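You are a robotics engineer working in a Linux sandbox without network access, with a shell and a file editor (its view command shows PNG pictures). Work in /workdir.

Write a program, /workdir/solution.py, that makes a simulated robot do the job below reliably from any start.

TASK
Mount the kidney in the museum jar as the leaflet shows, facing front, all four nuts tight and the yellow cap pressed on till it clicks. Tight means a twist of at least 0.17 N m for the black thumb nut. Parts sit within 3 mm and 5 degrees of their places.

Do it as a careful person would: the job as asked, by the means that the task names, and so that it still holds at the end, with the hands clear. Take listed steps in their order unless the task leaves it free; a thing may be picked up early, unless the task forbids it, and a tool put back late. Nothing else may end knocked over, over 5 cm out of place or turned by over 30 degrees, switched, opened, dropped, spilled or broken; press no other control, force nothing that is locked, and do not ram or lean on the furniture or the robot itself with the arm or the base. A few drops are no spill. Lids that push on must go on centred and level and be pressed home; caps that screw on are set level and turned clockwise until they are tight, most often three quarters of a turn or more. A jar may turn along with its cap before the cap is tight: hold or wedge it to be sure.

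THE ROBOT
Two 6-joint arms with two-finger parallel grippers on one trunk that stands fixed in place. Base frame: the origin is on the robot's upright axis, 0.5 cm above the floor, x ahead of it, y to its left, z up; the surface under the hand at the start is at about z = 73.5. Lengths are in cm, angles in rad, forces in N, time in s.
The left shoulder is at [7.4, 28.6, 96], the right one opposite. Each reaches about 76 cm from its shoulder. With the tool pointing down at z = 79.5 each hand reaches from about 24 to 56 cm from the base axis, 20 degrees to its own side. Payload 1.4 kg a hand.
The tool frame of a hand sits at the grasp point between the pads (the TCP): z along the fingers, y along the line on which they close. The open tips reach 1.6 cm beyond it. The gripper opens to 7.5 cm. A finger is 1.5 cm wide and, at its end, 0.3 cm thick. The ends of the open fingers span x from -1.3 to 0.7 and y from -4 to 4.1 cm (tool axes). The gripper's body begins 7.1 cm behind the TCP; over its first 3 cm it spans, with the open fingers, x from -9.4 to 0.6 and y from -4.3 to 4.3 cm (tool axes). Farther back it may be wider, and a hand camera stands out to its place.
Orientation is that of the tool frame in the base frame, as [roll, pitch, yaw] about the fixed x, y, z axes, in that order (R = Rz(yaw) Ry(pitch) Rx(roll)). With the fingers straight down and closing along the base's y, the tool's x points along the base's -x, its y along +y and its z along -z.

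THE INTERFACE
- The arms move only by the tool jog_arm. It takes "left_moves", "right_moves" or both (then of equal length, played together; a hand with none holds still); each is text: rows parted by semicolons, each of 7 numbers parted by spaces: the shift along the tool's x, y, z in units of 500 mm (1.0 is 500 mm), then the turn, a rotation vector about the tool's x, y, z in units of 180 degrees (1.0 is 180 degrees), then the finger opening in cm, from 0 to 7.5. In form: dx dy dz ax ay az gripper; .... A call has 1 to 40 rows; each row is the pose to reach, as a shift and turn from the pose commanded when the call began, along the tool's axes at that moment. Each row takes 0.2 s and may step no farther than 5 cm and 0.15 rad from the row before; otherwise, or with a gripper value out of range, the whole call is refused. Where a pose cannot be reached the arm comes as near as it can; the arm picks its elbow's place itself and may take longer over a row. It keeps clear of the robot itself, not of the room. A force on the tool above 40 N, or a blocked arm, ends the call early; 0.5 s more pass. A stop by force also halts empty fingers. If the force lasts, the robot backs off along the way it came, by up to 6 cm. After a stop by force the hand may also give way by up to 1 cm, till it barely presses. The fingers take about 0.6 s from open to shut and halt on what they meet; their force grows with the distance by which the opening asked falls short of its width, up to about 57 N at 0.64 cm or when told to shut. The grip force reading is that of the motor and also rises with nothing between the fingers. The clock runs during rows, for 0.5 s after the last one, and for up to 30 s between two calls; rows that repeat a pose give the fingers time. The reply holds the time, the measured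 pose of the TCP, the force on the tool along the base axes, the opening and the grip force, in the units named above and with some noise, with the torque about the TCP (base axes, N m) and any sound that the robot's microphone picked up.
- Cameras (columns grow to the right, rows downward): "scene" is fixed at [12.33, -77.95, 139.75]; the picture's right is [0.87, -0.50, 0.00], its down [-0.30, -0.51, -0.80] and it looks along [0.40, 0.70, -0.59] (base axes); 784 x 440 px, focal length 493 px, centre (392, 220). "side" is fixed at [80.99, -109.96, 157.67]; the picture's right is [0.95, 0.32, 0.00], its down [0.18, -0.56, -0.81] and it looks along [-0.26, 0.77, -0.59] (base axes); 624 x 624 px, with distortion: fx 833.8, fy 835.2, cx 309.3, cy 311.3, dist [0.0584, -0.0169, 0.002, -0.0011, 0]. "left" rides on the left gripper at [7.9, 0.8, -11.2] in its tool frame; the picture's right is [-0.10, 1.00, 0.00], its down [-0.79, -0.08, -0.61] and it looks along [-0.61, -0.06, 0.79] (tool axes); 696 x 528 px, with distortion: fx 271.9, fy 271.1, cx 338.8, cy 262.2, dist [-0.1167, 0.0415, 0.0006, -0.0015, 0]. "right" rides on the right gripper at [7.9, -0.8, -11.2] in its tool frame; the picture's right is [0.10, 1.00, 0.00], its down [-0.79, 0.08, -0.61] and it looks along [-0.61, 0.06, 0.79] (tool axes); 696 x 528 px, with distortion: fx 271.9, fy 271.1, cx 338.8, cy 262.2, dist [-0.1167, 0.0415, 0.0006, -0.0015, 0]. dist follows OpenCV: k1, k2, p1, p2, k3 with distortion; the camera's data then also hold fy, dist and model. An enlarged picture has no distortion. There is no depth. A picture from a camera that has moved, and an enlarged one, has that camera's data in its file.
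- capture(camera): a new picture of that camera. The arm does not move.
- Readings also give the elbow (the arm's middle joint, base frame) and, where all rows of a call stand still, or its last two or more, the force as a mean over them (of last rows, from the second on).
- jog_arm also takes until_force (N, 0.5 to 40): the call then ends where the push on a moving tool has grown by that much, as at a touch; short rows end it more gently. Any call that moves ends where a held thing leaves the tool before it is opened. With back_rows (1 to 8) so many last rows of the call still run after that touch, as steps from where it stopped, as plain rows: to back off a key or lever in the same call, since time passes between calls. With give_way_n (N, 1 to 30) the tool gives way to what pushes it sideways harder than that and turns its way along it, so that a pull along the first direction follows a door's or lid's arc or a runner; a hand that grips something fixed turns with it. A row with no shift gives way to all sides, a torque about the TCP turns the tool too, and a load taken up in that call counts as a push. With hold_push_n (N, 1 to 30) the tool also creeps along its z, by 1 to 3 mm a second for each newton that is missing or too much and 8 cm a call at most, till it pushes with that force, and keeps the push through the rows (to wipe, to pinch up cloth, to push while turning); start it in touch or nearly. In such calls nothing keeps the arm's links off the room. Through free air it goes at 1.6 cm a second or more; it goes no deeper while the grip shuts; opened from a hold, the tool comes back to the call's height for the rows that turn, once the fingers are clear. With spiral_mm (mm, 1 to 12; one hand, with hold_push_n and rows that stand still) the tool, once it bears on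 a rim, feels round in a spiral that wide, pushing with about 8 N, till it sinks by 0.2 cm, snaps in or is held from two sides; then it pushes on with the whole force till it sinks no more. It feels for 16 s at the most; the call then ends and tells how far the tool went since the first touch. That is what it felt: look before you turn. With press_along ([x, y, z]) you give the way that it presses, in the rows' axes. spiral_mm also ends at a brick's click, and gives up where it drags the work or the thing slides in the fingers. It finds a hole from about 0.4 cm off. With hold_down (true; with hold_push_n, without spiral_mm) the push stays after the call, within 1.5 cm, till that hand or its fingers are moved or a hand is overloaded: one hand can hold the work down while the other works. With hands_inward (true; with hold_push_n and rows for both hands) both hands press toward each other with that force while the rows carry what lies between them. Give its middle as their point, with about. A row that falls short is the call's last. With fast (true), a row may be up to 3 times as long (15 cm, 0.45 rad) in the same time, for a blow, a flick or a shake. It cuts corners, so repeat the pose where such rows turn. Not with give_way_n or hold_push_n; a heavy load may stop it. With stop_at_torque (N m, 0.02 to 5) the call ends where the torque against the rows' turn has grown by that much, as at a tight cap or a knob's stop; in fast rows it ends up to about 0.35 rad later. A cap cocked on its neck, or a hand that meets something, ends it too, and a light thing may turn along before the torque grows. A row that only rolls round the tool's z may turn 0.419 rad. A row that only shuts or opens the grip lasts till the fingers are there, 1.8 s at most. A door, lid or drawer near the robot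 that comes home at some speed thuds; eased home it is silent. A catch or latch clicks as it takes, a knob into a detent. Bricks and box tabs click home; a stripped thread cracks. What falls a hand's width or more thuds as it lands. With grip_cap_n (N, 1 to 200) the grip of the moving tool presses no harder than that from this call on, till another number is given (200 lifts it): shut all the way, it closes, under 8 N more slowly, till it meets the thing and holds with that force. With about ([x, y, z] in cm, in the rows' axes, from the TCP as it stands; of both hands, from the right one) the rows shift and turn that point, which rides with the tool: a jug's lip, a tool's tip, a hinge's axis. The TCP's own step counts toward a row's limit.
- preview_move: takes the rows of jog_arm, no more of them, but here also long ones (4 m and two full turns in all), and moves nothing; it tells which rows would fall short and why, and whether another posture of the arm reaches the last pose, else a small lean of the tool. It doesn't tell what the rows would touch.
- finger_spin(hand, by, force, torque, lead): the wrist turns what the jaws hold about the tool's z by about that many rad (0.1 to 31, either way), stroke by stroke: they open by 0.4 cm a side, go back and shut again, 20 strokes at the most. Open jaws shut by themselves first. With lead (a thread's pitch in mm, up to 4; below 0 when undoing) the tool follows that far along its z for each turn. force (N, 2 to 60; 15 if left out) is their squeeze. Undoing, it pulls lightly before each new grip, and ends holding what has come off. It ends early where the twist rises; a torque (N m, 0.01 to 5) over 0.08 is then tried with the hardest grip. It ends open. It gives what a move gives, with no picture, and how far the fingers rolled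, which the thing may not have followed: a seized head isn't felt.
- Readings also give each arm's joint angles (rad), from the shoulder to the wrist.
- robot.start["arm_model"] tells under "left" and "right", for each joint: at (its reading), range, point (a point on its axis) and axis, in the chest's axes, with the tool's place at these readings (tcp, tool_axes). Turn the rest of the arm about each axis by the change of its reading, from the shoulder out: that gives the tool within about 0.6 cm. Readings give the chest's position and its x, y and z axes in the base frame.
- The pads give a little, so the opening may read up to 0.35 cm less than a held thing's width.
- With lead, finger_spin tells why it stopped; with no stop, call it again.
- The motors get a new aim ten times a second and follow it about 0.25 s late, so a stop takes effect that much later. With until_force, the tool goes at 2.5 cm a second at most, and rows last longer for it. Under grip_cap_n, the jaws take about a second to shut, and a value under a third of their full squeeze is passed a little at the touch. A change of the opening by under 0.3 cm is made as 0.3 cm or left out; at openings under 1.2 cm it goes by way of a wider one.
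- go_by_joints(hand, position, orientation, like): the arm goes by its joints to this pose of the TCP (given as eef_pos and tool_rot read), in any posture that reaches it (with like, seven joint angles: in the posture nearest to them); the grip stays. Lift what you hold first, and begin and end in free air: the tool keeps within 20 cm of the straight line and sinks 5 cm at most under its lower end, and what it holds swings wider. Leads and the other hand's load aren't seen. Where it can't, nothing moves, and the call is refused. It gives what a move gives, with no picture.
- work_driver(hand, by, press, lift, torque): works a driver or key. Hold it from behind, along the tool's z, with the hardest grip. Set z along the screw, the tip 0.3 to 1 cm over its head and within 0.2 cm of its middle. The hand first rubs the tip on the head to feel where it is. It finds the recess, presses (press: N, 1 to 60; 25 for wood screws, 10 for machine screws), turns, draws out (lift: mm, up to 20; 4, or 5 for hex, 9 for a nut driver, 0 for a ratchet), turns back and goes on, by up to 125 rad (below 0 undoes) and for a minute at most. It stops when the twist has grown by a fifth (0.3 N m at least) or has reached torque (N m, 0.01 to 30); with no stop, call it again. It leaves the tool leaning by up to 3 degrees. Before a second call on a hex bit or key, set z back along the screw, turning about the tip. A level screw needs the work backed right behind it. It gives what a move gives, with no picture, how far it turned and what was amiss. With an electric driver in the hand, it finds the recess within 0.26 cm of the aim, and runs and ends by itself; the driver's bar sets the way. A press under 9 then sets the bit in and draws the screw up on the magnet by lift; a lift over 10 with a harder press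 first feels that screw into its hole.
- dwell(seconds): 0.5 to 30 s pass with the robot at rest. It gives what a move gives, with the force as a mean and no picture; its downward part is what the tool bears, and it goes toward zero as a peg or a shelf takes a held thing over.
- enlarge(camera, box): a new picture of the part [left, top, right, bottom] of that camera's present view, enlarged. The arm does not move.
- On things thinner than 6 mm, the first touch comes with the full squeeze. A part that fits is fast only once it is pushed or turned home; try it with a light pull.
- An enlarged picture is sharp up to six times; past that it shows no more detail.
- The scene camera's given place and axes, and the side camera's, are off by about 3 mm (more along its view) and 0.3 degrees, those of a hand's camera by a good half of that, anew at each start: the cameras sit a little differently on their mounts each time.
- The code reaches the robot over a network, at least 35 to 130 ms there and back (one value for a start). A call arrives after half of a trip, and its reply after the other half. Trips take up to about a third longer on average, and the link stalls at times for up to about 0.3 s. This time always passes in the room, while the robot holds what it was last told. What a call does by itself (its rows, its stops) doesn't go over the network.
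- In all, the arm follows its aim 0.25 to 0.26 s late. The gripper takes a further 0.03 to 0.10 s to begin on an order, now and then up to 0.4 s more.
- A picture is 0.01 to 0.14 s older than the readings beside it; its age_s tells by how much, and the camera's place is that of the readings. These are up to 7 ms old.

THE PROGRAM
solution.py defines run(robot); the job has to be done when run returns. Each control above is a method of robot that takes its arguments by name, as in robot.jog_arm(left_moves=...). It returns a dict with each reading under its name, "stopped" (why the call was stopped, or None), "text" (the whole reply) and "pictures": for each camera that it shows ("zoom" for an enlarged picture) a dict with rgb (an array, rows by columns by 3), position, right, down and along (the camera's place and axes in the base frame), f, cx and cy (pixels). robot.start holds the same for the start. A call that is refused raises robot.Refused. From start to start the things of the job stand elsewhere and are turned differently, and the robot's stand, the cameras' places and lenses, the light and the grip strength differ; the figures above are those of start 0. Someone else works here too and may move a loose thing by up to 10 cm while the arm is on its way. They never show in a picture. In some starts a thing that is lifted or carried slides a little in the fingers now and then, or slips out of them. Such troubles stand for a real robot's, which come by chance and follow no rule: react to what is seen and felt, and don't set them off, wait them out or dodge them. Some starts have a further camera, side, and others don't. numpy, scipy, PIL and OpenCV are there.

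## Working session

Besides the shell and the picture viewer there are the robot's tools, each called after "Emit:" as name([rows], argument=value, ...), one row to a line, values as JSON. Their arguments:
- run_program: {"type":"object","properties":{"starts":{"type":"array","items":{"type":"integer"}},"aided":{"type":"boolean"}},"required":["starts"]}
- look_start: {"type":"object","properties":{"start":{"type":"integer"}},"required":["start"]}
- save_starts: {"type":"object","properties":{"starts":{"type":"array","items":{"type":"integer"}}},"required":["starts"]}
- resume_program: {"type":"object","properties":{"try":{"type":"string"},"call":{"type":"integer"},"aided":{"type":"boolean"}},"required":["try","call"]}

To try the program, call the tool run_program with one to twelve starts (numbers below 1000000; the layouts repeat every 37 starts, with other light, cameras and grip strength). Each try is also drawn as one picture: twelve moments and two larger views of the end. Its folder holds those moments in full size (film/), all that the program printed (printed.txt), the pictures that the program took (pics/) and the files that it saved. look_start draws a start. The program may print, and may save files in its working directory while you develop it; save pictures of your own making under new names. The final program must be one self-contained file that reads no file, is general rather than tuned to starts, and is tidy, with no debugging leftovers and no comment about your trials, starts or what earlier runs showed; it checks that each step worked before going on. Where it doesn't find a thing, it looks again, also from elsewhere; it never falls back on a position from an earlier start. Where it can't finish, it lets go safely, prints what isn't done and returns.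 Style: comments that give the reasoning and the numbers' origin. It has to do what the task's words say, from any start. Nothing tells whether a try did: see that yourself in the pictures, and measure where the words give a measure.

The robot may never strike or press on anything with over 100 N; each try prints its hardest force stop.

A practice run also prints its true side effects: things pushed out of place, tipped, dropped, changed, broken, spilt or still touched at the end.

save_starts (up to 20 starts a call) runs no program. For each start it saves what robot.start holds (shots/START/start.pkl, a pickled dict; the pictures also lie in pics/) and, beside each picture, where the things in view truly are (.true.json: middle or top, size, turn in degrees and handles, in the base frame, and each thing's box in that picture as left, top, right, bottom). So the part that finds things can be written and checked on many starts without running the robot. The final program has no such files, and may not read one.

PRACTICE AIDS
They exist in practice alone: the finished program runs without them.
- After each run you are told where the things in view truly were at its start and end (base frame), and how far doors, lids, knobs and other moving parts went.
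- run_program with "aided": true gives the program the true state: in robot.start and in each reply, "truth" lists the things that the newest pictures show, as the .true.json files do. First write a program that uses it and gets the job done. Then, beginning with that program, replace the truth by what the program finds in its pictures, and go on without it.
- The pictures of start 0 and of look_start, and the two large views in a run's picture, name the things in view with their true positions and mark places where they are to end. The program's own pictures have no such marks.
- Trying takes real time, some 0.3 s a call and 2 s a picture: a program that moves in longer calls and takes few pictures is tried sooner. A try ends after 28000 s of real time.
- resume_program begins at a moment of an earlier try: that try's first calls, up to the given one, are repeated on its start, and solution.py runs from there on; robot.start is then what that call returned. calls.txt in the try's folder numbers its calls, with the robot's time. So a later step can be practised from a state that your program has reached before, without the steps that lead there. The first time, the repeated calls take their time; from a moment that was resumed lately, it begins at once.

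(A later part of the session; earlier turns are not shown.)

```bash
cd /workdir && cat p/6_hands.py p/7z_fallen.py
```

```text
# ---------------------------------------------------------------------------
# Handling: taking a thing, bringing it over its seat, and lowering it.
# ---------------------------------------------------------------------------

@dataclass
class Fitting:
    """How a part goes onto the jar. Heights count from its seat."""
    things: list           # any of these will do
    grips: np.ndarray      # tool poses on the part
    width: float           # of the part between the fingers
    force: float
    seats: np.ndarray      # the part's poses on the jar, all equally good
    keys: np.ndarray       # points of the part that have to meet their places
    entry: float           # the height at which it can first catch on something
    free: float            # the height at which it is let go
    rest: float = 0.0      # the height at which it then lies
    spots: tuple = ()      # where it can be pushed down if it sticks


ANY_TURN = turn("z", np.arange(0, 360, 12) * DEG)


def round_grips(height, short=0.0, step=4):
    """Grips on an upright round thing from every side, with the pads so far short of its axis."""
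    heading, lean = grid(np.arange(-180, 180, 1.5 * step) * DEG, np.arange(20, 61, step) * DEG).T
    return turn("z", heading) @ shift(-short, 0, height) @ leaning(0, lean)


def merit_of(grips, ease):
    """Ease is worth having up to 3; beyond that, the more upright and the nearer the middle the better."""
    return np.where(ease > 0.1, ease.clip(None, 3) - np.arccos(-grips[:, 2, 2]) - 0.15 * norm(grips[:, :2, 3]), -np.inf)


class Handler(Bench):
    EASY = 0.7         # the ease that leaves room for the corrections of a fine move
    SPARE = 1.8        # how much wider than a thing the fingers open
    RISE = 3.5         # the height from which they come down on it; the holder's slots are 2.6 deep

    def __init__(self, robot):
        super().__init__(robot)
        self.landings = []     # where the held part came from and where it goes, each as (parent, pose)

    def comfort(self, arm, poses, opening=None, ignoring=(), spare=0.0):
        """For each pose its ease, cut down where the arm has little clearance beyond `spare`."""
        q, ease = arm.solve(poses)
        reached = ease > 0
        if reached.any():
            room = self.room(arm, q[reached], opening, (*ignoring, self.table, self.other(arm)), load=False)
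            ease[reached] = np.minimum(ease[reached], 4 * (room - spare))
        return ease

    def from_above(self, arm, thing, poses, ease):
        """The ease of poses at a thing, cut down where the arm has less than 4 cm of room to come down to them."""
        ease, fair = np.minimum(ease, arm.solve(shift(z=self.RISE) @ poses)[1]), ease > 0
        if fair.any():
            above = arm.solve(shift(z=[[self.RISE], [2 * self.RISE]]) @ poses[fair])[0]
            room = self.room(arm, above, 4.0, [thing, self.table, self.other(arm)], load=False).min(0)
            ease[fair] = np.minimum(ease[fair], 1.6 * np.sqrt(room.clip(0.5, None) - 0.5))
        return ease

    def ease_at_jar(self, arm, fitting, jar, holder):
        """For each grip, its ease in fitting the part with the jar and the holder at these poses.
        One of the two may be an array of poses."""
        heights = np.array([fitting.free, fitting.entry + 1.5])
        tools = shift(z=heights)[:, None, None] @ fitting.seats[:, None] @ fitting.grips
        ease = arm.solve(jar[..., None, None, None, :, :] @ tools)[1].min(-3)
        if fitting.things == [self.plate]:      # the hand's camera hangs low, and the mount still stands beside the jar
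            on_mount = (inv(holder @ self.mount.value) @ jar)[..., None, None, :, :] @ tools[0]
            clear = box_distance(apply(on_mount, CAMERA_BALLS[:, :3]), self.mount.shape.boxes) - CAMERA_BALLS[:, 3]
            ease = np.minimum(ease, clear.min(-1) - 0.3)
        return ease.max(-2)

    def ease_of_taking(self, arm, thing, fitting):
        poses = shift(z=0.6 * (thing.parent is self.jar)) @ thing.pose @ fitting.grips      # the tips may touch its top
        return self.from_above(arm, thing, poses, self.comfort(arm, poses, fitting.width + self.SPARE, [thing], 0.1))

    def best_grip(self, fitting):
        """The ease, arm, thing and grip that serve best both to take the part and to fit it."""
        options = []
        for arm in self.arms:
            at_jar = self.ease_at_jar(arm, fitting, self.jar.pose, self.holder.pose)
            for thing in fitting.things:
                ease = np.minimum(at_jar, self.ease_of_taking(arm, thing, fitting))
                merit = merit_of(fitting.grips, ease)
                options.append((merit.max(), ease[merit.argmax()], arm, thing, fitting.grips[merit.argmax()]))
        return max(options, key=lambda option: option[0])[1:]

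    def pinch(self, arm, thing, width, force, more=0.35):
        """Shut the fingers on a thing. Their pads give, so the opening reads a little under its width."""
        arm.fingers(0, force)
        if not max(width - 0.45, 0.08) < arm.width < width + more:
            raise Trouble(f"the fingers shut to {arm.width:.2f} cm on the {thing.name}")

    def fetch(self, fitting):
        """Take up a part so that it can be fitted. Returns the arm that holds it. One that is
        held already is kept, unless it has swung so far in the fingers that it can't reach its seat."""
        for arm in self.arms:
            if arm.held:
                as_held = replace(fitting, grips=inv([arm.held.value]))
                if self.ease_at_jar(arm, as_held, self.jar.pose, self.holder.pose) > 0.1:
                    return arm
                self.set_down(arm)
        ease, arm, thing, grip = self.best_grip(fitting)
        log('grip', arm.side, ease, short(grip))
        if ease <= 0.1:
            raise Trouble(f"neither hand can bring the {thing.name} to the jar")
        self.take_up(arm, thing, grip, fitting)
        return arm

    def take_up(self, arm, thing, grip, fitting, heights=(RISE, 0.4)):
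        """Come down on a part from above, looking from these heights, shut the fingers on it and lift it."""
        arm.fingers(fitting.width + self.SPARE)
        self.travel(arm, shift(z=self.RISE) @ thing.pose @ grip, [thing.pose @ grip])
        for height in heights:
            arm.settle(shift(z=height) @ thing.pose @ grip, within=0.12)
            self.confirm(self.group(thing)[:1], [arm.camera])
        arm.settle(thing.pose @ grip)
        T = inv(arm.pose) @ thing.pose
        self.pinch(arm, thing, fitting.width, fitting.force)
        log('shut', arm.width)
        self.landings = [(thing.parent, thing.value)]
        thing.put(arm.tool, T, self.slip(thing))
        arm.held = thing
        arm.glide(shift(z=self.RISE) @ arm.pose, 1.0)

    def set_down(self, arm):
        """Put a held part back where it came from, and let go: only a little at first, lest it roll."""
        if arm.held:
            parent, T = self.landings[0]
            tool = parent.pose @ T @ inv(arm.held.value)
            self.travel(arm, shift(z=self.RISE) @ tool)
            arm.settle(shift(z=self.RISE) @ tool, within=0.12)
            arm.glide(tool, 0.7)
            arm.held.put(parent, T, self.slip(arm.held))
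            arm.held = None
        for _ in range(2):
            arm.fingers(min(arm.width + 0.6, 7.5))
        self.withdraw(arm)

    def on_top(self, places):
        """Whether places lie where the kit is spread round the jar: inside the table's edges, short of the leaflet."""
        x, y = (places - self.jar.pose[:2, 3]).T
        return (-15 < x) & (x < 18) & (-33 < y) & (y < 25)

    def slip(self, thing):
        """How far a thing may shift and turn in the fingers unnoticed. A sheet stays flat between them."""
        if thing in (self.plate, self.mount):
            return np.array([0.2, 0.06, 0.2, 0.012, 0.04, 0.01])
        return np.array([0.2, 0.2, 0.2, 0.04, 0.04, 0 if thing.round else 0.04])

    def offset(self, thing, seat):
        """How far a thing is shifted and turned from its seat on the jar."""
        return gap(self.jar.pose @ seat, thing.pose)

    def over(self, arm, seat, height):
        """The tool pose that holds the thing at a height over its seat."""
        return self.jar.pose @ shift(z=height) @ seat @ inv(arm.held.value)

    def inspect(self, arm, thing, seat, fitting):
        """Look at a part and at the top of the jar round its seat."""
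        around = np.vstack([apply(self.jar.pose @ seat @ shift(*d), fitting.keys)
                            for d in grid(both(1.5), both(1.5), fitting.entry + np.array([-2.5, 0.5]))])
        self.confirm([thing, self.jar], self.eyes(arm), np.vstack([around, apply(thing.pose, thing.shape.points)]))
        log('inspect', self.offset(thing, seat) * [1, 1, 1, 57, 57, 57], 'doubt %.3f' % self.belief.doubt(thing, self.jar, fitting.keys))

    def align(self, arm, seat, fitting, height, within):
        """By sight, bring the key points of the held part to a height straight over their places."""
        thing, keys = arm.held, fitting.keys
        for _ in range(4):
            arm.settle(self.over(arm, seat, height), apply(thing.value, keys), within)
            thing.loosen(self.slip(thing) / 4)
            self.inspect(arm, thing, seat, fitting)
            miss = apply(inv(self.jar.pose @ seat) @ thing.pose, keys) - keys
            if norm(miss[:, :2]).max() < 2 * within and abs(miss[:, 2] - height).max() < 0.25:
                return

    def lower(self, arm, seat, fitting):
        """Lower the held part by steps, and tell whether it came all the way. The arm is soft, so a part
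        that catches merely stays behind; it is then rubbed lightly toward its place till it sinks."""
        thing, height = arm.held, fitting.entry
        while height > fitting.free - 0.2:
            height = max(height - (0.35 if height > fitting.entry - 1.3 else 1.2), fitting.free - 0.2)
            arm.kick(self.over(arm, seat, height))
            log('lower %.2f' % height, self.offset(thing, seat) * [1, 1, 1, 57, 57, 57])
            for rubs in range(6):
                x, y, z = self.offset(thing, seat)[:3]
                if z < max(height, fitting.free) + 0.3:
                    break
                if rubs == 5:      # when nearly down, the fingertips have met the jar: the part drops the rest
                    return z < min(fitting.free + 1, fitting.entry - 1.3)
                arm.kick(self.over(arm, seat @ shift(-0.6 * x, -0.6 * y), z), [0, 0, -0.7 - 0.15 * rubs])
                log('  rub', self.offset(thing, seat) * [1, 1, 1, 57, 57, 57])
        return True

    def place(self, arm, fitting):
        """Put the held part on its seat and let go. The arm trembles by about a millimetre as it
        moves, which is as much as the parts allow: one that catches is lifted and tried again."""
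        thing = arm.held
        ease = np.min([self.comfort(arm, self.over(arm, fitting.seats, fitting.entry + 1.5)),
                       self.comfort(arm, self.over(arm, fitting.seats, fitting.free), spare=-0.6)], 0)
        seat = fitting.seats[ease.argmax()]
        self.landings[1:] = [(self.jar, shift(z=fitting.rest) @ seat)]
        later = [self.over(arm, seat, height) for height in (fitting.entry, fitting.free)]
        self.travel(arm, self.over(arm, seat, fitting.entry + 1.5), later)
        mouth = apply(self.jar.pose @ shift(z=fitting.entry) @ seat, fitting.keys)
        self.watch(self.other(arm), np.vstack([mouth + d for d in grid(both(0.8), both(0.8), [0.3])]),
                   mouth.mean(0) - arm.camera.pose[:3, 3], later, (15 if thing.round else 30) * DEG)
        self.align(arm, seat, fitting, fitting.entry + 1.0, 0.15)
        for _ in range(8):
            self.align(arm, seat, fitting, fitting.entry + 0.3, 0.08)
            arm.settle(self.over(arm, seat, fitting.entry + 0.3), apply(thing.value, fitting.keys), 0.07)
            if self.lower(arm, seat, fitting):
                break
            arm.glide(self.over(arm, seat, fitting.entry + 0.4))
            thing.loosen(self.slip(thing))
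        else:
            raise Trouble(f"the {thing.name} won't go down")
        arm.fingers(fitting.width + 0.65)
        thing.put(*self.landings[1], [0.05, 0.05, 0.3, 0.02, 0.02, 0 if thing.round else 0.01])
        arm.held = None
        self.withdraw(arm)
        self.inspect(arm, thing, seat, fitting)

    def point_at(self, thing, spot, grips, opening, force):
        """Bring a hand just over a spot on a thing, in one of some poses round it, such that it can press
        down there with a force. Returns the arm, and the pose at which it touches."""
        def at_spot():
            return shift(*apply(thing.pose, [spot])[0])

        poses, options = at_spot() @ grips, []
        for arm in self.arms:
            q = arm.solve(poses)[0]
            told = q + [arm.wind_up(posture, [0, 0, -force]) for posture in q]
            ease = np.min([self.comfort(arm, shift(z=1.5) @ poses, opening, spare=0.5), arm.solve(arm.pose_at(told))[1],
                           self.comfort(arm, poses, opening, self.things)], 0)
            merit = merit_of(grips, self.from_above(arm, thing, poses, ease))
            options.append((merit.max(), arm, grips[merit.argmax()]))
        merit, arm, grip = max(options, key=lambda option: option[0])
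        if merit == -np.inf:
            raise Trouble(f"neither hand can press on the {thing.name}")
        arm.fingers(opening, 20)
        self.travel(arm, shift(z=1.5) @ at_spot() @ grip)
        for cameras in self.eyes(arm), [arm.camera]:
            self.confirm([thing], cameras)
            arm.settle(shift(z=0.4) @ at_spot() @ grip, [inv(grip)[:3, 3]])
        return arm, at_spot() @ grip

    def press(self, thing, fitting, spot, most):
        """Press down on a spot of a part, harder and harder till it snaps home or the force is at
        its most, then see where it sits. Tells whether it snapped."""
        arm, tool = self.point_at(thing, spot, round_grips(PAD_HEIGHT - 0.15), 0, most)
        self.heard, force, snapped = "", 0, False
        for height in 0.3, 0.2, 0.12, 0.05:      # a knock could make it latch before it is all the way down
            arm.kick(shift(z=height) @ tool)
        while force < most and not snapped and norm((tool - arm.pose)[:2, 3]) < 0.8:
            force += 2
            arm.kick(tool, [0, 0, -force])
            snapped = bool(re.search("snap|click", self.heard))
            log('press', force, (arm.pose - tool)[:3, 3], arm.force)
        self.withdraw(arm)
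        thing.loosen(self.slip(thing))
        self.inspect(arm, thing, fitting.seats[0], fitting)
        return snapped

    def withdraw(self, arm):
        """Lift a hand out from among the things: straight up if it can, else drawing back as well."""
        back = unit((arm.shoulder.pose - arm.pose)[:2, 3])
        poses = np.array([shift(*back * b, up) @ arm.pose for up in (self.RISE, 2) for b in (0, 0.7, -0.7, 2, -2)])
        arm.back_off(poses[arm.solve(poses)[1].clip(None, 0.1).argmax()])


# ---------------------------------------------------------------------------
# Gathering up what has slipped out. A nut or the cap is tipped upright. A sheet
# is taken wherever it stands free, and passed from hand to hand till one of
# them holds it by its top.
# ---------------------------------------------------------------------------

SHEET_MIDDLE = np.array([0, 0, SHEET_HEIGHT / 2])
SHEET_FACES = grid(np.linspace(-5.1, 5.1, 41), both(0.23), np.linspace(0, SHEET_HEIGHT, 45))
SHEET_FLIPS = [np.eye(4), turn("z", np.pi)] + [shift(z=SHEET_HEIGHT) @ turn(axis, np.pi) for axis in "xy"]


def side_grips(sheet):
    """Grips 6 mm inside a sheet's sides and corners, from outside and clear of the kidney."""
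    x, z, heading, lean = grid(both(4.5), np.linspace(0.6, SHEET_HEIGHT - 0.6, 4), (0, np.pi),
                               np.arange(0, 360, 15) * DEG).T
    grips = shift(x, 0, z) @ leaning(heading, lean)
    outside = box_distance(apply(grips, [(0, 0, -0.3)])[:, 0], sheet.shape.boxes) > 0
    return grips[outside & (hand_shape(1.1).distance(apply(inv(grips), sheet.shape.points)).min(1) > 0)]


def edging(tool, back):
    """A tool on its way to its pose on a sheet: so far back along the fingers, and out from the middle."""
    outward = unit(apply(tool, [PAD])[..., 0, :] - SHEET_MIDDLE)
    return shift(*np.moveaxis(back * outward, -1, 0)) @ tool @ shift(z=-back)


def astride(tool):
    """Centre a tool that comes aslant to a sheet on what lies between its fingers.
    Returns it with the opening that leaves 3 mm a side or more."""
    x, y, z = apply(inv(tool), SHEET_FACES).T
    least, most = (np.interp(-z, -FINGER[:, 0], FINGER[:, i]) for i in (1, 2))
    y = y[(z < FINGER[0, 0] + 0.15) & (least - 0.15 < x) & (x < most + 0.15)]
    return tool @ shift(0, (y.min() + y.max()) / 2), max(np.ptp(y) + 0.6, 1.7)


class Gatherer(Slider):
    def __init__(self, robot):
        super().__init__(robot)
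        self.fell_at = None        # where a part last left the fingers
        self.makeshift = False     # whether a sheet is held in a grip with which it can't be fitted

    def turning_place(self, arm, thing, leans, opening):
        """The free place, the heading and the leans at which a hand can tilt farthest."""
        places = grid(np.arange(34, 53, 3), np.arange(-40, 41, 5), np.arange(-180, 180, 20) * DEG)
        places = places[self.on_top(places[:, :2])]
        x, y, heading = places.T[..., None]
        poses = self.table.pose @ shift(x, y, MIDDLE) @ leaning(heading, leans)
        fair = np.array([self.from_above(arm, thing, T, self.comfort(arm, T, opening, [thing], 0.5)) > self.EASY
                         for T in poses])
        best = (fair.sum(1) - norm(places[:, :2] - thing.pose[:2, 3]) / 30).argmax()
        return places[best, :2], places[best, 2], leans[fair[best]]

    def tip_up(self, thing, fitting):
        """Take up a round part that has fallen over, and set it down nearer to upright. Between its body
        meeting the table and its camera doing so, a hand tilts by just about a quarter turn."""
        axis, leans, options = thing.pose[:3, 2], np.arange(-34, 51, 6) * DEG, []
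        headings = np.arange(24) * 15 * DEG if axis[2] < -0.7 else np.arctan2(axis[1], axis[0]) + np.array([0, np.pi])
        heading, lean = grid(headings, leans).T
        x, y, _ = apply(thing.pose, [(0, 0, MIDDLE)])[0]
        grips = inv(thing.pose) @ shift(x, y, self.table.pose[2, 3] + 1.0) @ leaning(heading, lean)
        for arm in self.arms:
            ease = self.ease_of_taking(arm, thing, replace(fitting, grips=grips))
            place, yaw, last_leans = self.turning_place(arm, thing, leans, fitting.width + self.SPARE)
            for i in np.flatnonzero(ease > 0.3):
                for T in leaning(yaw, last_leans) @ inv(grips[i]):
                    tilt = np.arctan2(norm(T[:2, 2]), T[2, 2])
                    quarters = round(tilt / (np.pi / 2))
                    askew = abs(tilt - quarters * np.pi / 2)
                    if askew < (17 if quarters else 28) * DEG:      # it then falls onto that side
                        options.append((quarters + askew - 0.05 * min(ease[i], 3), arm, grips[i], place, T))
        if not options:
            raise Trouble(f"neither hand can set the {thing.name} upright")
        _, arm, grip, place, T = min(options, key=lambda option: option[0])
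        log('tip', thing.name, arm.side, short(thing.pose @ grip), short(T))
        self.take_up(arm, thing, grip, fitting, [self.RISE])
        self.landings = [(self.table, lying(thing, place, T))]
        self.set_down(arm)
        thing.placed = False
        self.survey([thing])

    def find_sheet(self, sheet, seat):
        """Find a sheet that has fallen, into its groove or anywhere else. It bounces and topples by
        two of its lengths or so. Of so many lies some fit one picture by chance, but not all."""
        around = grid(range(-22, 23), range(-22, 23), np.arange(1, 21, 1.5))
        places = apply(self.table.pose @ shift(*self.fell_at), around)
        spread = np.repeat([0.25, 0.05], 3)
        for cameras in self.lookouts(self.arms):
            saved = self.belief.save()
            sheet.placed = False
            self.on_reply(self.robot.dwell(seconds=0.5))
            views = [camera.look(places[places[:, 2] < places[0, 2] + 6]) for camera in cameras]
            poses = inv(self.table.pose) @ [*sheet_guesses(views, sheet, places, self.gasket)[:4], self.jar.pose @ seat]
            sheet.put(self.table, poses[0], 4 * spread)
            self.try_poses(sheet, self.pictures(cameras, [sheet]), poses, spread, 0)
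            sheet.loosen(spread / 3)
            fits = self.look(cameras, [sheet])[sheet]
            if len(fits) > 1 and np.mean(fits) > 0.52:
                x, y, z = apply(inv(self.jar.pose @ seat) @ sheet.pose, SHEET_CORNERS).T
                if abs(x).max() < 5.6 and abs(y).max() < 0.4:
                    sheet.put(self.jar, shift(z=z.mean() - SHEET_HEIGHT / 2) @ seat, self.slip(sheet))
                return
            self.belief.restore(saved)
        raise Trouble(f"I can't find the {sheet.name}")

    def offers(self, giver):
        """Some hundred poses in free air between the arms in which a hand can hold out its sheet."""
        x, y, z, inward, lean, roll = self.belief.random.uniform((30, -6, 18, 0, 0.4, -2), (50, 14, 32, 1.6, 1.7, 2),
                                                                 (600, 6)).T
        poses = (self.table.pose @ shift(x, y * giver.outward, z) @ leaning(-inward * giver.outward, lean)
                 @ turn("z", roll))
        q, ease = giver.solve(poses)
        return poses[ease > 1][self.room(giver, q[ease > 1], ignoring=[self.other(giver)]) > 4]

    def regrips(self, arm, fitting, bases, slants):
        """The ways in an arm's reach to take a sheet, with what bears it at one of some poses. A grip with which
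        it can be fitted has most merit; a low one leaves room for that. The plate is alike every way up."""
        sheet = fitting.things[0]
        final = fitting.grips[self.ease_at_jar(arm, fitting, self.jar.pose, self.holder.pose) > self.EASY]
        grips = np.concatenate([final, side_grips(sheet)])
        worth = np.where(np.arange(len(grips)) < len(final), 0.6, -0.03 * grips[:, 2, 3])
        for flip in SHEET_FLIPS[:4 if sheet is self.plate else 1]:
            ease = np.min([arm.solve(bases @ sheet.value @ flip @ edging(grips[:, None] @ slants, back))[1]
                           for back in (0, 2)], 0)
            merit = ease.clip(None, 1.5) + worth[:, None] - 4 * Rotation.from_matrix(slants[:, :3, :3]).magnitude() ** 2
            for i, j in np.argwhere(ease > self.EASY):
                yield merit[i, j], arm, bases[j], flip, grips[i], slants[j], i < len(final)

    def plan_regrip(self, fitting, giver):
        """The best way with room enough to take a sheet from the giving hand, or else from where it lies.
        There the fingers may come aslant to it, so that the hand clears the table."""
        sheet = fitting.things[0]
        pitch, roll = grid(np.arange(-32, 33, 8) * DEG, np.arange(-15, 16, 15) * DEG).T
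        slants = shift(*PAD) @ turn("x", pitch) @ turn("z", roll) @ inv(shift(*PAD))
        choices = np.broadcast_arrays(*((self.offers(giver), np.eye(4)) if giver else (self.table.pose, slants)))
        options = [option for arm in self.arms if arm is not giver for option in self.regrips(arm, fitting, *choices)]
        for _, arm, base, flip, grip, slant, final in sorted(options, key=lambda option: -option[0]):
            (tool, opening), T = astride(grip @ slant), base @ sheet.value @ flip
            q, ease = arm.solve(np.array([T @ tool, T @ edging(tool, 2), shift(z=self.RISE) @ T @ tool]))
            if (ease.min() > 0.3 and self.room(arm, q, opening, [sheet, self.other(arm)]).min() > 0.1
                    and (not giver or self.apart(arm, q[:2], giver.solve(base)[0]).min() > 1)):
                log('regrip %.2f' % _, arm.side, short(base), short(grip), short(slant), opening, final, len(options))
                return arm, base, flip, grip, tool, opening, final
        raise Trouble(f"the fingers can't get at the {sheet.name}")

    def regain(self, fitting):
        """Get a fallen sheet into a grip with which it can be fitted. Off the table it is held lightly
        till it has swung square to the fingers, lest it be levered against what it lies on."""
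        sheet = fitting.things[0]
        for _ in range(5):
            giver = next((arm for arm in self.arms if arm.held), None)
            arm, base, flip, grip, tool, opening, final = self.plan_regrip(fitting, giver)
            sheet.put(sheet.parent, sheet.value @ flip, self.slip(sheet))
            arm.fingers(opening)
            if giver:
                self.travel(giver, base)
                self.go(arm, arm.solve(sheet.pose @ edging(tool, 2))[0])
            else:
                self.travel(arm, sheet.pose @ edging(tool, 2), [sheet.pose @ tool])
            for back in 2, 1, 0:
                self.confirm([sheet], self.eyes(arm))
                arm.settle(sheet.pose @ edging(tool, back), within=0.1)
            self.pinch(arm, sheet, fitting.width, fitting.force if giver else 20, more=opening - 1)
            log('shut', arm.width)
            given = inv(sheet.value)
            self.landings = self.landings[:1] if giver else [(self.table, sheet.value)]
            sheet.put(arm.tool, inv(grip), 2 * self.slip(sheet))
            arm.held, self.makeshift = sheet, not final
            if giver:
                giver.held = None
                giver.fingers(fitting.width + self.SPARE)
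                giver.back_off(giver.pose @ inv(given) @ edging(given, 3))
            else:
                arm.back_off(shift(z=2 * self.RISE) @ arm.pose)
                self.pinch(arm, sheet, fitting.width, fitting.force)
            self.confirm([sheet], self.eyes(arm))
            log('in hand', short(inv(sheet.value)))
            if final:
                return
        raise Trouble(f"I can't get hold of the top of the {sheet.name}")
```

```bash
cd /workdir && ./L 092.181 'STEP 2' xxxxx 150 | wc; cat runs/092_start181/printed.txt | tail -20; ./L 092.181 'STEP 2' '^ ?(obs|look)' 150 | head -150
```

```text
    499    6061   33679
Mishap: the right arm stopped in row 6 (right hand): the held thing left the tool; the commanded pose is now the measured one
Mishap: the blue plate won't go down
Mishap: the blue plate won't go down
Mishap: the blue plate won't go down
Mishap: the blue plate won't go down
Mishap: the left arm can't reach there
Not done: the blue plate in the rear groove; the kidney mount in the front groove; putting the holder back; the gasket on the jar; the lid on the gasket; nut 1 on and tight; nut 2 on and tight; nut 3 on and tight; nut 4 on and tight; the cap pressed on; clearing the hands
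[40 145s] ===== STEP 2 the blue plate in the rear groove clock 43.1 MB 227
[40 148s] plan jar -1.7308852200109826 1.638584069874342 (array([ 0., 0., 12.]), 'left', '(-6.70 -0.90 14.19 | 180.0 61.0 -90.0)')
[44 156s] o010 1.0s l:0.73 jar (49.21 -16.71 0.00 | -0.0 0.0 -99.7) d0.18
[47 162s] o011 1.7s l:0.75 jar (49.19 -16.72 0.00 | -0.0 0.0 -99.8) d0.02
[51 167s] o012 0.7s l:0.74 jar (49.21 -16.72 0.00 | -0.0 0.0 -99.7) d0.02
[55 173s] o013 1.4s l:0.72 jar (49.21 -16.72 0.00 | -0.0 -0.0 -99.8) d0.01
[61 180s] slide 0.6 0.5 of 1.5 (-0.10 -0.18 -0.03 | -0.6 0.3 3.7) 2.98 [-0.04 0.03 -0.62]
[62 181s] slide 1.2 1.0 of 1.5 (-0.15 -0.38 -0.11 | -1.0 0.6 8.4) 3.0 [-0.37 -0.04 -0.68]
[63 183s] slide 1.6 1.5 of 1.5 (-0.14 -0.60 -0.05 | -1.2 0.7 12.1) 3.02 [-0.4 -0.07 -0.67]
[67 190s] o014 3.1s s:0.72 r:0.72 l:0.66 jar (48.54 -16.71 0.00 | -0.0 0.0 -90.8) d0.25
[68 192s] slide 2.0 1.5 of 1.5 (-0.23 -0.67 -0.07 | -1.0 1.1 15.3) 3.02 [-0.3 -0.03 -0.69]
[75 202s] o015 1.8s l:0.71 r:0.72 s:0.79 jar (48.37 -16.74 0.00 | -0.0 0.0 -87.9) d0.12
[75 202s] plan jar 2.206127141724612 1.638584069874342 False
[75 203s] grip right 1.1557821470600784 (-3.35 -0.00 11.06 | 180.0 69.0 -0.0)
[82 220s] o016 2.1s r:0.89/0.94/0.66 holder (57.56 2.64 -0.00 | 0.0 -0.0 -115.4) d0.04; blue p (-0.02 3.62 0.78 | 0.1 0.0 -0.2) d0.02; kidney (-0.02 -
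[85 226s] o017 2.0s r:0.83/0.94/0.64 holder (57.61 2.65 -0.00 | 0.0 -0.0 -115.4) d0.05; blue p (-0.02 3.62 0.78 | 0.1 0.0 -0.2) d0.00; kidney (-0.01 -
[93 233s] shut 0.42
[94 235s] < jog_arm stopped in row 6 (right hand): the held thing left the tool; the commanded pose is now the measured one ['stopped in row 6 (right 
[94 235s] TROUBLE the right arm stopped in row 6 (right hand): the held thing left the tool; the commanded pose is now the measured one
[105 249s] o018 1.5s l:0.95 r:0.96 s:0.97 gasket (39.63 13.00 1.40 | 0.0 0.0 -103.1) d0.05
[108 254s] o019 1.0s l:0.79/0.73 r:0.68/0.66 holder (57.51 2.64 -0.00 | 0.0 0.0 -115.3) d0.05; kidney (-0.01 -2.42 0.78 | 1.5 0.0 -0.0) d0.00
[112 259s] o020 0.6s l:0.74 r:0.72 s:0.79 jar (48.39 -16.75 0.00 | -0.0 0.0 -87.9) d0.04
[116 263s] o021 0.5s l:0.85 r:0.91 s:0.93 lid (49.40 -49.85 -0.00 | 0.0 0.0 -131.4) d0.04
[122 271s] merits [2.26 2.25 2.22 2.13 1.95 1.94]
[125 280s] o022 5.4s l:0.61 r:0.49 blue p (62.97 6.36 6.82 | -57.8 -90.0 122.4) d0.29
[125 285s] o023 5.6s l:0.61 r:0.48 blue p (63.07 6.34 6.82 | -29.2 89.9 -144.7) d0.20
[125 291s] o024 5.9s l:0.59 r:0.58 blue p (57.84 -3.59 7.45 | -154.6 -89.7 39.0) d0.47
[125 295s] o025 3.7s l:0.59 r:0.57 blue p (57.99 -3.54 7.47 | -169.5 -89.8 53.9) d0.96
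[125 297s] o026 1.4s l:- r:-0.04 blue p (50.31 -16.67 2.20 | -0.0 0.0 -87.9) d0.00
[125 297s] lies [14.69 14.59 15.82 15.72 3.43]
[128 307s] o027 3.5s l:0.59 r:0.58 blue p (57.83 -3.59 7.46 | 167.9 -89.9 76.7) d0.01
[128 308s] regrip 1.46 right (-0.00 -0.00 74.13 | 0.0 0.0 0.0) (4.96 0.00 1.49 | 180.0 -30.0 180.0) (0.00 0.00 0.00 | 0.0 0.0 0.0) 1.7 False 2554
[133 316s] o028 1.1s r:0.65 l:0.61 blue p (62.70 6.52 7.06 | 88.6 -89.6 -23.5) d0.38
[138 320s] o029 0.5s r:0.70 l:0.62 blue p (62.68 6.55 7.03 | 96.7 -89.4 -31.0) d0.05
[145 327s] o030 0.9s r:0.74 l:0.53 blue p (62.69 6.56 6.99 | 100.4 -89.4 -34.9) d0.04
[151 333s] shut 0.44
[156 344s] o031 3.0s r:0.97 l:0.52 blue p (3.96 -0.07 4.45 | 179.5 28.6 178.7) d0.80
[156 344s] in hand (5.61 -0.04 2.01 | -179.9 -28.6 178.8)
[156 349s] regrip 2.10 left (45.09 4.00 100.70 | 92.9 -7.3 169.8) (-5.30 0.00 10.86 | 180.0 81.0 180.0) (0.00 0.00 0.00 | 0.0 0.0 0.0) 1.7 True 25530
[163 384s] o032 7.7s l:0.94 r:0.84 s:0.51 blue p (3.74 0.01 4.69 | 179.9 32.1 179.5) d0.33
[171 399s] o033 1.9s l:0.83 r:0.82 s:0.51 blue p (3.76 0.01 4.68 | 179.9 32.2 179.5) d0.02
[178 411s] o034 2.6s l:0.84 r:0.82 s:0.50 blue p (3.78 0.01 4.67 | 179.9 32.2 179.5) d0.03
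[182 417s] shut 0.42
[188 427s] o035 2.4s l:0.92 r:0.85 s:0.50 blue p (9.93 -0.22 6.78 | 167.9 -81.5 -167.7) d0.27
[188 427s] in hand (-5.28 0.06 10.81 | -179.8 81.7 -178.0)
[203 466s] o036 4.4s l:0.92/0.66 r:0.45/0.76 s:-0.29/0.84 blue p (9.90 -0.24 6.82 | 167.2 -80.5 -167.0) d0.05; jar (47.83 -16.77 0.00 | -0.0 0.0 -87.9
[203 466s] inspect [ 0.07 -0.03 12.62 0.07 -0.85 -0.19] doubt 0.026
[207 480s] o037 5.9s l:0.88/0.64 r:-0.24/0.79 s:0.73/0.84 blue p (9.54 -0.26 7.07 | 167.7 -80.8 -167.6) d0.44; jar (47.85 -16.76 0.00 | -0.0 0.0 -87.8
[207 480s] inspect [ 0.38 -0.03 12.93 -0.17 -0.59 0.07] doubt 0.034
[213 495s] o038 5.1s l:0.87/0.54 r:0.18/0.74 s:0.68/0.84 blue p (9.76 -0.27 7.19 | 168.4 -80.4 -168.4) d0.25; jar (47.86 -16.76 0.00 | -0.0 0.0 -87.8)
[213 495s] inspect [ 0.07 -0.06 12.4 -0.76 -0.31 0.31] doubt 0.020
[219 511s] o039 5.4s l:0.87/0.65 r:-0.31/0.76 s:0.72/0.84 blue p (9.62 -0.26 7.12 | 168.1 -80.5 -168.0) d0.16; jar (47.86 -16.75 0.00 | -0.0 0.0 -87.8
[219 511s] inspect [ 0.05 0.1 13. 0.43 -0.16 -0.03] doubt 0.035
[227 529s] o040 5.4s l:0.88/0.60 r:-0.24/0.75 s:0.70/0.82 blue p (9.54 -0.26 7.10 | 167.8 -80.6 -167.6) d0.09; jar (47.86 -16.75 0.00 | -0.0 0.0 -87.9
[227 529s] inspect [ 0.05 -0.05 12.07 -0.18 0.25 0.15] doubt 0.039
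[230 537s] lower 11.45 [ 0.11 0.09 11.84 0.44 -0.25 -0.08]
[231 538s] rub [-0.18 -0.28 11.34 -0.63 0.45 -0.06]
[232 539s] lower 11.10 [ 0.12 0.22 11.57 0.59 -0.42 -0.03]
[233 540s] rub [-0.19 -0.2 11.01 -0.51 0.29 -0.01]
[234 541s] lower 10.75 [ 0.05 0.14 11.19 0.43 -0.27 0.07]
[235 542s] rub [-0.13 -0.04 11. -0.22 0.17 0.13]
[236 544s] lower 10.40 [ 0.07 0.15 11.04 0.53 -0.25 0.01]
[237 545s] rub [ 0.08 0.03 11.05 0.3 -0.15 0.05]
[238 546s] rub [ 0.02 0.05 11.05 0.38 -0.15 0.05]
[239 548s] rub [-0.02 -0.13 11.04 -0.17 0.08 -0.12]
[240 549s] rub [-0.05 -0.08 10.98 -0.29 0.19 0.01]
[241 550s] rub [-0.03 -0.08 11.03 -0.23 0.17 0.01]
[250 566s] o041 5.4s l:0.76/0.64 r:0.43/0.76 s:0.75/0.81 blue p (9.91 -0.02 6.90 | -176.9 -81.1 176.8) d0.48; jar (47.84 -16.76 0.00 | -0.0 0.0 -87.9)
[250 566s] inspect [-0.25 0.23 11.8 0.22 0.18 2.38] doubt 0.018
[263 590s] o042 3.9s l:0.74/0.69 r:0.44/0.81 s:0.72/0.84 blue p (9.91 -0.02 6.88 | -176.7 -81.1 176.6) d0.01; jar (47.84 -16.77 0.00 | -0.0 0.0 -87.9)
[263 590s] inspect [-0.02 0.03 12.09 0.23 0. 0. ] doubt 0.017
[264 594s] lower 11.45 [-0.05 -0.04 11.78 -0.05 0.01 0.09]
[265 596s] rub [-0.18 -0.26 11.34 -0.89 0.47 0.12]
[266 597s] lower 11.10 [ 0.06 -0.03 11.25 -0.1 -0.14 -0.1 ]
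[267 598s] lower 10.75 [ 0.08 0.03 11.05 0.04 -0.16 -0.11]
[268 599s] lower 10.40 [ 0.15 0.16 10.78 0.23 -0.3 -0.1 ]
[269 600s] rub [-0.09 0.03 10.72 -0.06 0.17 0.18]
[270 601s] rub [-0. -0.07 10.7 -0.36 -0.02 0.09]
[271 603s] lower 9.20 [ 0.37 0.49 10.78 1.75 -1.24 -0.22]
[272 604s] rub [-0.2 -0.12 10.74 0.09 0.05 0.25]
[273 605s] rub [ 0. -0.07 10.67 -0.68 0.36 0.16]
[274 607s] rub [-0.02 0.02 10.7 -0.2 0.3 0.11]
[275 608s] rub [-0.01 -0.23 10.66 -0.72 0.22 -0.07]
[276 610s] rub [ 0.02 -0.14 10.69 -0.43 0.2 -0.35]
[284 623s] o043 4.0s l:0.75/0.65 r:0.44/0.79 s:0.74/0.84 blue p (9.92 -0.01 6.78 | -176.9 -81.2 176.8) d0.10; jar (47.83 -16.77 0.00 | 0.0 0.0 -87.8) 
[284 623s] inspect [-0.06 0.06 12.11 0.43 0.15 -0.24] doubt 0.018
[292 635s] lower 11.45 [ 0.01 0.1 11.62 -0.01 0.05 0.2 ]
[293 636s] lower 11.10 [-0.09 -0. 11.2 -0.12 0.18 0.16]
[294 637s] lower 10.75 [-0.04 -0.02 10.8 -0.11 0.13 0.02]
[295 639s] lower 10.40 [ 0.09 0.04 10.72 0.13 -0.1 -0.02]
[296 640s] rub [ 0.08 -0.05 10.76 0.03 -0.06 -0.08]
[297 641s] rub [ 0.04 -0.06 10.73 0.09 -0.07 -0.22]
[298 643s] rub [-0.02 -0.06 10.75 -0.06 0.13 -0.12]
[299 644s] rub [-0.03 -0.06 10.67 -0.19 -0.04 -0.1 ]
[300 646s] lower 9.20 [ 0.4 0.58 10.79 2.04 -1.34 -0.13]
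[301 647s] rub [-0.16 -0.09 10.78 0.49 -0.16 0.16]
[302 649s] rub [-0.03 -0.2 10.64 -0.7 0.36 -0. ]
[303 650s] rub [ 0.04 -0.24 10.7 -0.51 0.06 -0.46]
[304 652s] rub [-0.08 0.04 10.69 -0.1 0.11 -0.18]
[305 653s] rub [ 0.02 0.02 10.69 -0.28 -0.18 -0.03]
[315 670s] o044 4.4s l:0.75/0.66 r:0.44/0.77 s:0.70/0.84 blue p (9.93 -0.02 6.84 | -176.7 -81.4 176.6) d0.06; jar (47.84 -16.77 0.00 | 0.0 0.0 -87.9) 
[315 670s] inspect [ 0.16 -0.12 12.13 0.12 0.1 -0.17] doubt 0.018
[322 685s] o045 4.2s l:0.73/0.66 r:0.45/0.80 s:0.74/0.83 blue p (9.93 -0.02 6.83 | -176.6 -81.4 176.4) d0.01; jar (47.84 -16.78 0.00 | 0.0 0.0 -87.9) 
[322 685s] inspect [-0.03 0.01 12.21 0.06 -0.18 -0.12] doubt 0.017
[331 698s] lower 11.45 [-0.04 -0.02 11.63 0.16 -0.04 -0.1 ]
[332 699s] lower 11.10 [-0.06 -0.03 11.02 -0.24 0.17 0.01]
[333 700s] lower 10.75 [-0.05 -0.06 10.84 -0.21 0.08 0.02]
[334 702s] lower 10.40 [ 0.01 0.07 10.84 0.39 -0.32 0.04]
[335 703s] rub [-0.03 0.01 10.73 0.16 -0. 0. ]
[336 704s] rub [-0.05 -0.11 10.71 -0.31 0.05 0.07]
[337 705s] rub [-0.09 -0.13 10.69 -0.44 0.2 0.06]
[338 707s] lower 9.20 [ 0.44 0.58 10.79 2.11 -1.61 -0.5 ]
[339 708s] rub [-0.25 -0.18 10.81 0.3 -0.08 -0.03]
[340 710s] rub [-0.05 -0.05 10.72 -0.59 0.31 0.04]
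[341 711s] rub [-0.05 0.06 10.67 -0.1 0.15 0.05]
[342 712s] rub [-0.01 -0.07 10.7 -0.21 0.05 0.07]
[343 714s] rub [-0.08 -0.11 10.66 -0.31 0.28 -0.02]
[352 729s] o046 4.9s l:0.75/0.67 r:0.44/0.79 s:0.72/0.84 blue p (9.95 -0.02 6.83 | -176.6 -81.4 176.5) d0.01; jar (47.84 -16.78 0.00 | 0.0 0.0 -87.9) 
[352 729s] inspect [ 0.05 -0.01 12.18 0.27 -0.08 -0.17] doubt 0.018
[353 733s] lower 11.45 [ 0.12 0.2 11.85 0.57 -0.38 0.18]
[354 735s] rub [-0.12 -0.28 11.47 -0.6 0.32 0.02]
[355 736s] lower 11.10 [ 0.01 0.03 11.35 0.28 -0.1 0.16]
[356 737s] lower 10.75 [ 0.09 0.03 10.97 0.24 -0.33 0.02]
[357 738s] lower 10.40 [ 0.09 0.04 10.77 0.35 -0.22 -0.03]
[358 739s] rub [ 0.03 -0.05 10.77 -0.07 -0.04 0.04]
[359 740s] rub [ 0.01 -0.05 10.72 -0.21 -0.03 0.08]
[360 741s] rub [ 0.01 -0. 10.73 -0.01 -0.08 0.07]
[361 743s] rub [-0.07 -0.01 10.69 -0.22 0.1 0.04]
[362 744s] lower 9.20 [ 0.42 0.63 10.85 1.92 -1.36 0.05]
[363 745s] rub [-0.17 -0.3 10.77 0.08 -0.17 0.05]
[364 746s] rub [ 0.04 -0.07 10.75 -0.62 0.3 -0.25]
[365 748s] rub [ 0.01 0.03 10.72 -0.07 -0.03 -0.02]
[366 749s] rub [-0. 0.14 10.76 0.16 -0.04 0.08]
[367 751s] rub [ 0.02 -0.04 10.74 -0.12 -0.1 0.12]
[372 760s] o047 4.1s l:0.75/0.66 r:0.44/0.81 s:0.75/0.83 blue p (9.96 -0.03 6.81 | -176.7 -81.6 176.5) d0.03; jar (47.83 -16.78 0.00 | 0.0 0.0 -87.9) 
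[372 760s] inspect [ 0.01 -0.03 12.15 0.11 0.24 -0.25] doubt 0.018
[373 765s] lower 11.45 [ 0.13 0.31 12.09 0.63 -0.34 0.19]
[374 766s] rub [-0.28 -0.51 11.31 -1.25 0.65 -0.03]
[375 767s] lower 11.10 [ 0.12 0.24 11.66 0.78 -0.44 0. ]
[376 768s] rub [-0.24 -0.43 10.93 -0.95 0.46 0.04]
[377 769s] lower 10.75 [ 0.11 0.17 11.37 0.82 -0.54 0.02]
[378 770s] rub [-0.26 -0.42 10.74 -1. 0.56 0.04]
[379 771s] lower 10.40 [ 0.08 0.13 10.93 0.71 -0.41 -0.02]
[380 772s] rub [-0.13 -0.13 10.75 -0.19 0.2 0.05]
[381 774s] rub [-0.03 -0.05 10.7 -0.24 0.09 0.07]
[382 775s] rub [ 0.03 0.08 10.75 0.27 -0.1 0.06]
[383 776s] rub [-0.01 -0.12 10.73 -0.2 -0.05 0.09]
[384 777s] rub [-0.03 -0.08 10.72 -0.34 0.21 0.01]
[389 792s] o048 8.4s l:0.74/0.71 r:0.45/0.76 s:0.73/0.82 blue p (9.97 -0.02 6.80 | -176.6 -81.6 176.5) d0.02; jar (47.84 -16.78 0.00 | 0.0 0.0 -87.9) 
[389 792s] inspect [ 0.06 0.02 12.06 0.16 -0.07 0. ] doubt 0.018
```

```bash
cd /workdir && ls runs/092_start181 | head -30; ls runs/092_start181 | grep o04; cat m; sed -n 1,80p p/2_shapes.py
```

```text
calls.txt
cp_02.pkl
film
film.png
g01_gasket.pkl
g02_holder.pkl
g03_jar.pkl
g04_lid.pkl
g05_cap.pkl
g06_nut.pkl
g07_nut.pkl
g08_nut.pkl
g09_nut.pkl
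log.txt
o001_l.jpg
o001_r.jpg
o001_s.jpg
o002_l.jpg
o002_r.jpg
o003_l.jpg
o003_r.jpg
o003_s.jpg
o004_l.jpg
o004_r.jpg
o004_s.jpg
o005_l.jpg
o005_s.jpg
o006_l.jpg
o006_r.jpg
o006_s.jpg
o040_l.jpg
o040_r.jpg
o040_s.jpg
o041_l.jpg
o041_r.jpg
o041_s.jpg
o042_l.jpg
o042_r.jpg
o042_s.jpg
o043_l.jpg
o043_r.jpg
o043_s.jpg
o044_l.jpg
o044_r.jpg
o044_s.jpg
o045_l.jpg
o045_r.jpg
o045_s.jpg
o046_l.jpg
o046_r.jpg
o046_s.jpg
o047_l.jpg
o047_r.jpg
o047_s.jpg
o048_l.jpg
o048_r.jpg
o048_s.jpg
o049_l.jpg
o049_r.jpg
o049_s.jpg
#!/usr/bin/env python3
import sys,glob,cv2,numpy as np
# usage: m run cols width pattern...
run=glob.glob('/workdir/runs/'+sys.argv[1].replace('.','*_start')if'.'in sys.argv[1] else '/workdir/runs/%s_*'%sys.argv[1])[0]
cols,w=int(sys.argv[2]),int(sys.argv[3]); fs=[f for p in sys.argv[4:] for f in sorted(glob.glob(run+'/'+p+'*')) if f.endswith(('jpg','png'))]
h=int(w*524/696); o=[]
for f in fs:
    im=cv2.imread(f)
    if f.endswith(('_l.jpg','_r.jpg')): im=im[::-1,::-1]
    s=min(w/im.shape[1],h/im.shape[0]); im=cv2.resize(im,None,fx=s,fy=s,interpolation=cv2.INTER_AREA)[:h,:w]
    c=np.zeros((h,w,3),np.uint8); c[:im.shape[0],:im.shape[1]]=im; cv2.putText(c,f.split('/')[-1][:-4],(4,16),0,0.5,(0,255,255),1); o.append(c)
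while len(o)%cols: o.append(o[0]*0)
cv2.imwrite('/workdir/v/m.jpg',np.vstack([np.hstack(o[i:i+cols]) for i in range(0,len(o),cols)]),[cv2.IMWRITE_JPEG_QUALITY,90])
# ---------------------------------------------------------------------------
# Shapes. Sizes in cm, measured on close-up pictures from several sides. Each
# thing has its origin under its middle, x along its long side and z up; the
# jar's label and the kidney face -y.
# ---------------------------------------------------------------------------

# How an outline shows: the change of colour from outside to inside (zeros: any
# change), and the grey levels a pixel at which it counts as clear.
LOOKS = {"dark": ([-1 / 3] * 3, 3.0), "bright": ([1 / 3] * 3, 3.0), "red": ([1, -0.5, -0.5], 5.0),
         "blue": ([-0.8, -0.2, 1], 3.0), "yellow": ([0.5, 0.5, -1], 5.0), "wood": ([1, 0, -0.7], 3.0),
         "plain": ([0, 0, 0], 2.5), "steel": ([0, 0, 0], 5.0), "glass": ([0, 0, 0], 1.3)}

STUDS = np.array([[-6.8, 3.9], [6.8, -3.9], [6.8, 3.9], [-6.8, -3.9]])   # crosswise, as nuts are tightened
STUD_TOP = 16.73
JAR_FLOOR = 2.2
FLANGE_TOP = 14.0
FRONT_GROOVE, REAR_GROOVE = 0.355, 1.955      # y of their middles; they are 0.62 wide
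SHEET_HEIGHT = 11.2
GASKET_THICKNESS, LID_THICKNESS = 0.4, 0.8
LID_TOP = FLANGE_TOP + GASKET_THICKNESS + LID_THICKNESS
NECK_TOP = 2.8
REST_HEIGHT = 1.4
NUT_HEIGHT, NUT_WIDTH = 1.4, 2.5
THREAD_START, PITCH = 0.48, 0.08              # a nut slides down its stud to this height over the lid; M5
CAP_HEIGHT, CAP_WIDTH = 1.6, 2.7
MIDDLE = 0.9                                  # the height of the middle of a nut's head, and about that of the cap's
CAP_DEPTH, CAP_SNAP = 1.28, 0.12              # how far the cap goes over the neck, and the last of that under force


def both(half):
    return -half, half


def lathe(profile, x=0.0, y=0.0, n=32):
    """Points on upright circles, given as (radius, z)."""
    a = np.arange(n) * 2 * np.pi / n
    return np.vstack([np.c_[x + r * np.cos(a), y + r * np.sin(a), np.full(n, z)] for r, z in profile])


def rectangle(half_x, half_y, z):
    return grid(both(half_x), both(half_y), [z])[[0, 1, 3, 2]]


class Shape:
    """Edges to look for, solids that hide what lies behind them, and boxes to keep clear of."""

    def __init__(self):
        self.edges = np.zeros((0, 18))
        self.solids = []
        self.boxes = np.zeros((0, 3, 2))
        self.points = np.zeros((0, 3))

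    def add(self, edges, look, weight, crease):
        """Edges are (end, end, normal, normal). Facets of a round side make no crease."""
        tint, level = LOOKS[look]
        rows = [np.r_[a, b, m, n, tint, level, weight, crease * (np.dot(m, n) < 0.6)] for a, b, m, n in edges]
        self.edges = np.vstack([self.edges, rows])

    def convex(self, points, look=None, weight=1.0, crease=0.0, solid=True, above=-np.inf):
        """A convex part. Edges no higher than `above` are left out: shadows blur them."""
        hull = ConvexHull(points)
        planes = hull.equations
        if solid:
            self.solids.append(np.unique(planes.round(5), axis=0))
        if look:
            edges = [(*points[np.delete(hull.simplices[i], k)], planes[i, :3], planes[j, :3])
                     for i, neighbours in enumerate(hull.neighbors) for k, j in enumerate(neighbours)
                     if j > i and planes[i, :3] @ planes[j, :3] < 0.99999]
            self.add([e for e in edges if max(e[0][2], e[1][2]) > above + 1e-3], look, weight, crease)

    def opening(self, rim, look, weight=1.0, crease=1.0, facing=1):
        """The rim of a hole in a face that faces up (1) or down (-1)."""
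        edges = []
        for a, b in zip(rim, np.roll(rim, -1, 0)):
            wall = unit(np.cross(b - a, [0, 0, 1]))
            edges.append((a, b, [0, 0, facing], wall * np.sign(wall @ (rim.mean(0) - a))))
        self.add(edges, look, weight, crease)

    def distance(self, points):
        """From each point to the nearest solid, or a little less."""
```

```bash
cd /workdir && ./m 092.181 3 600 o035_ o044_ 
```

```text
(no output)
```

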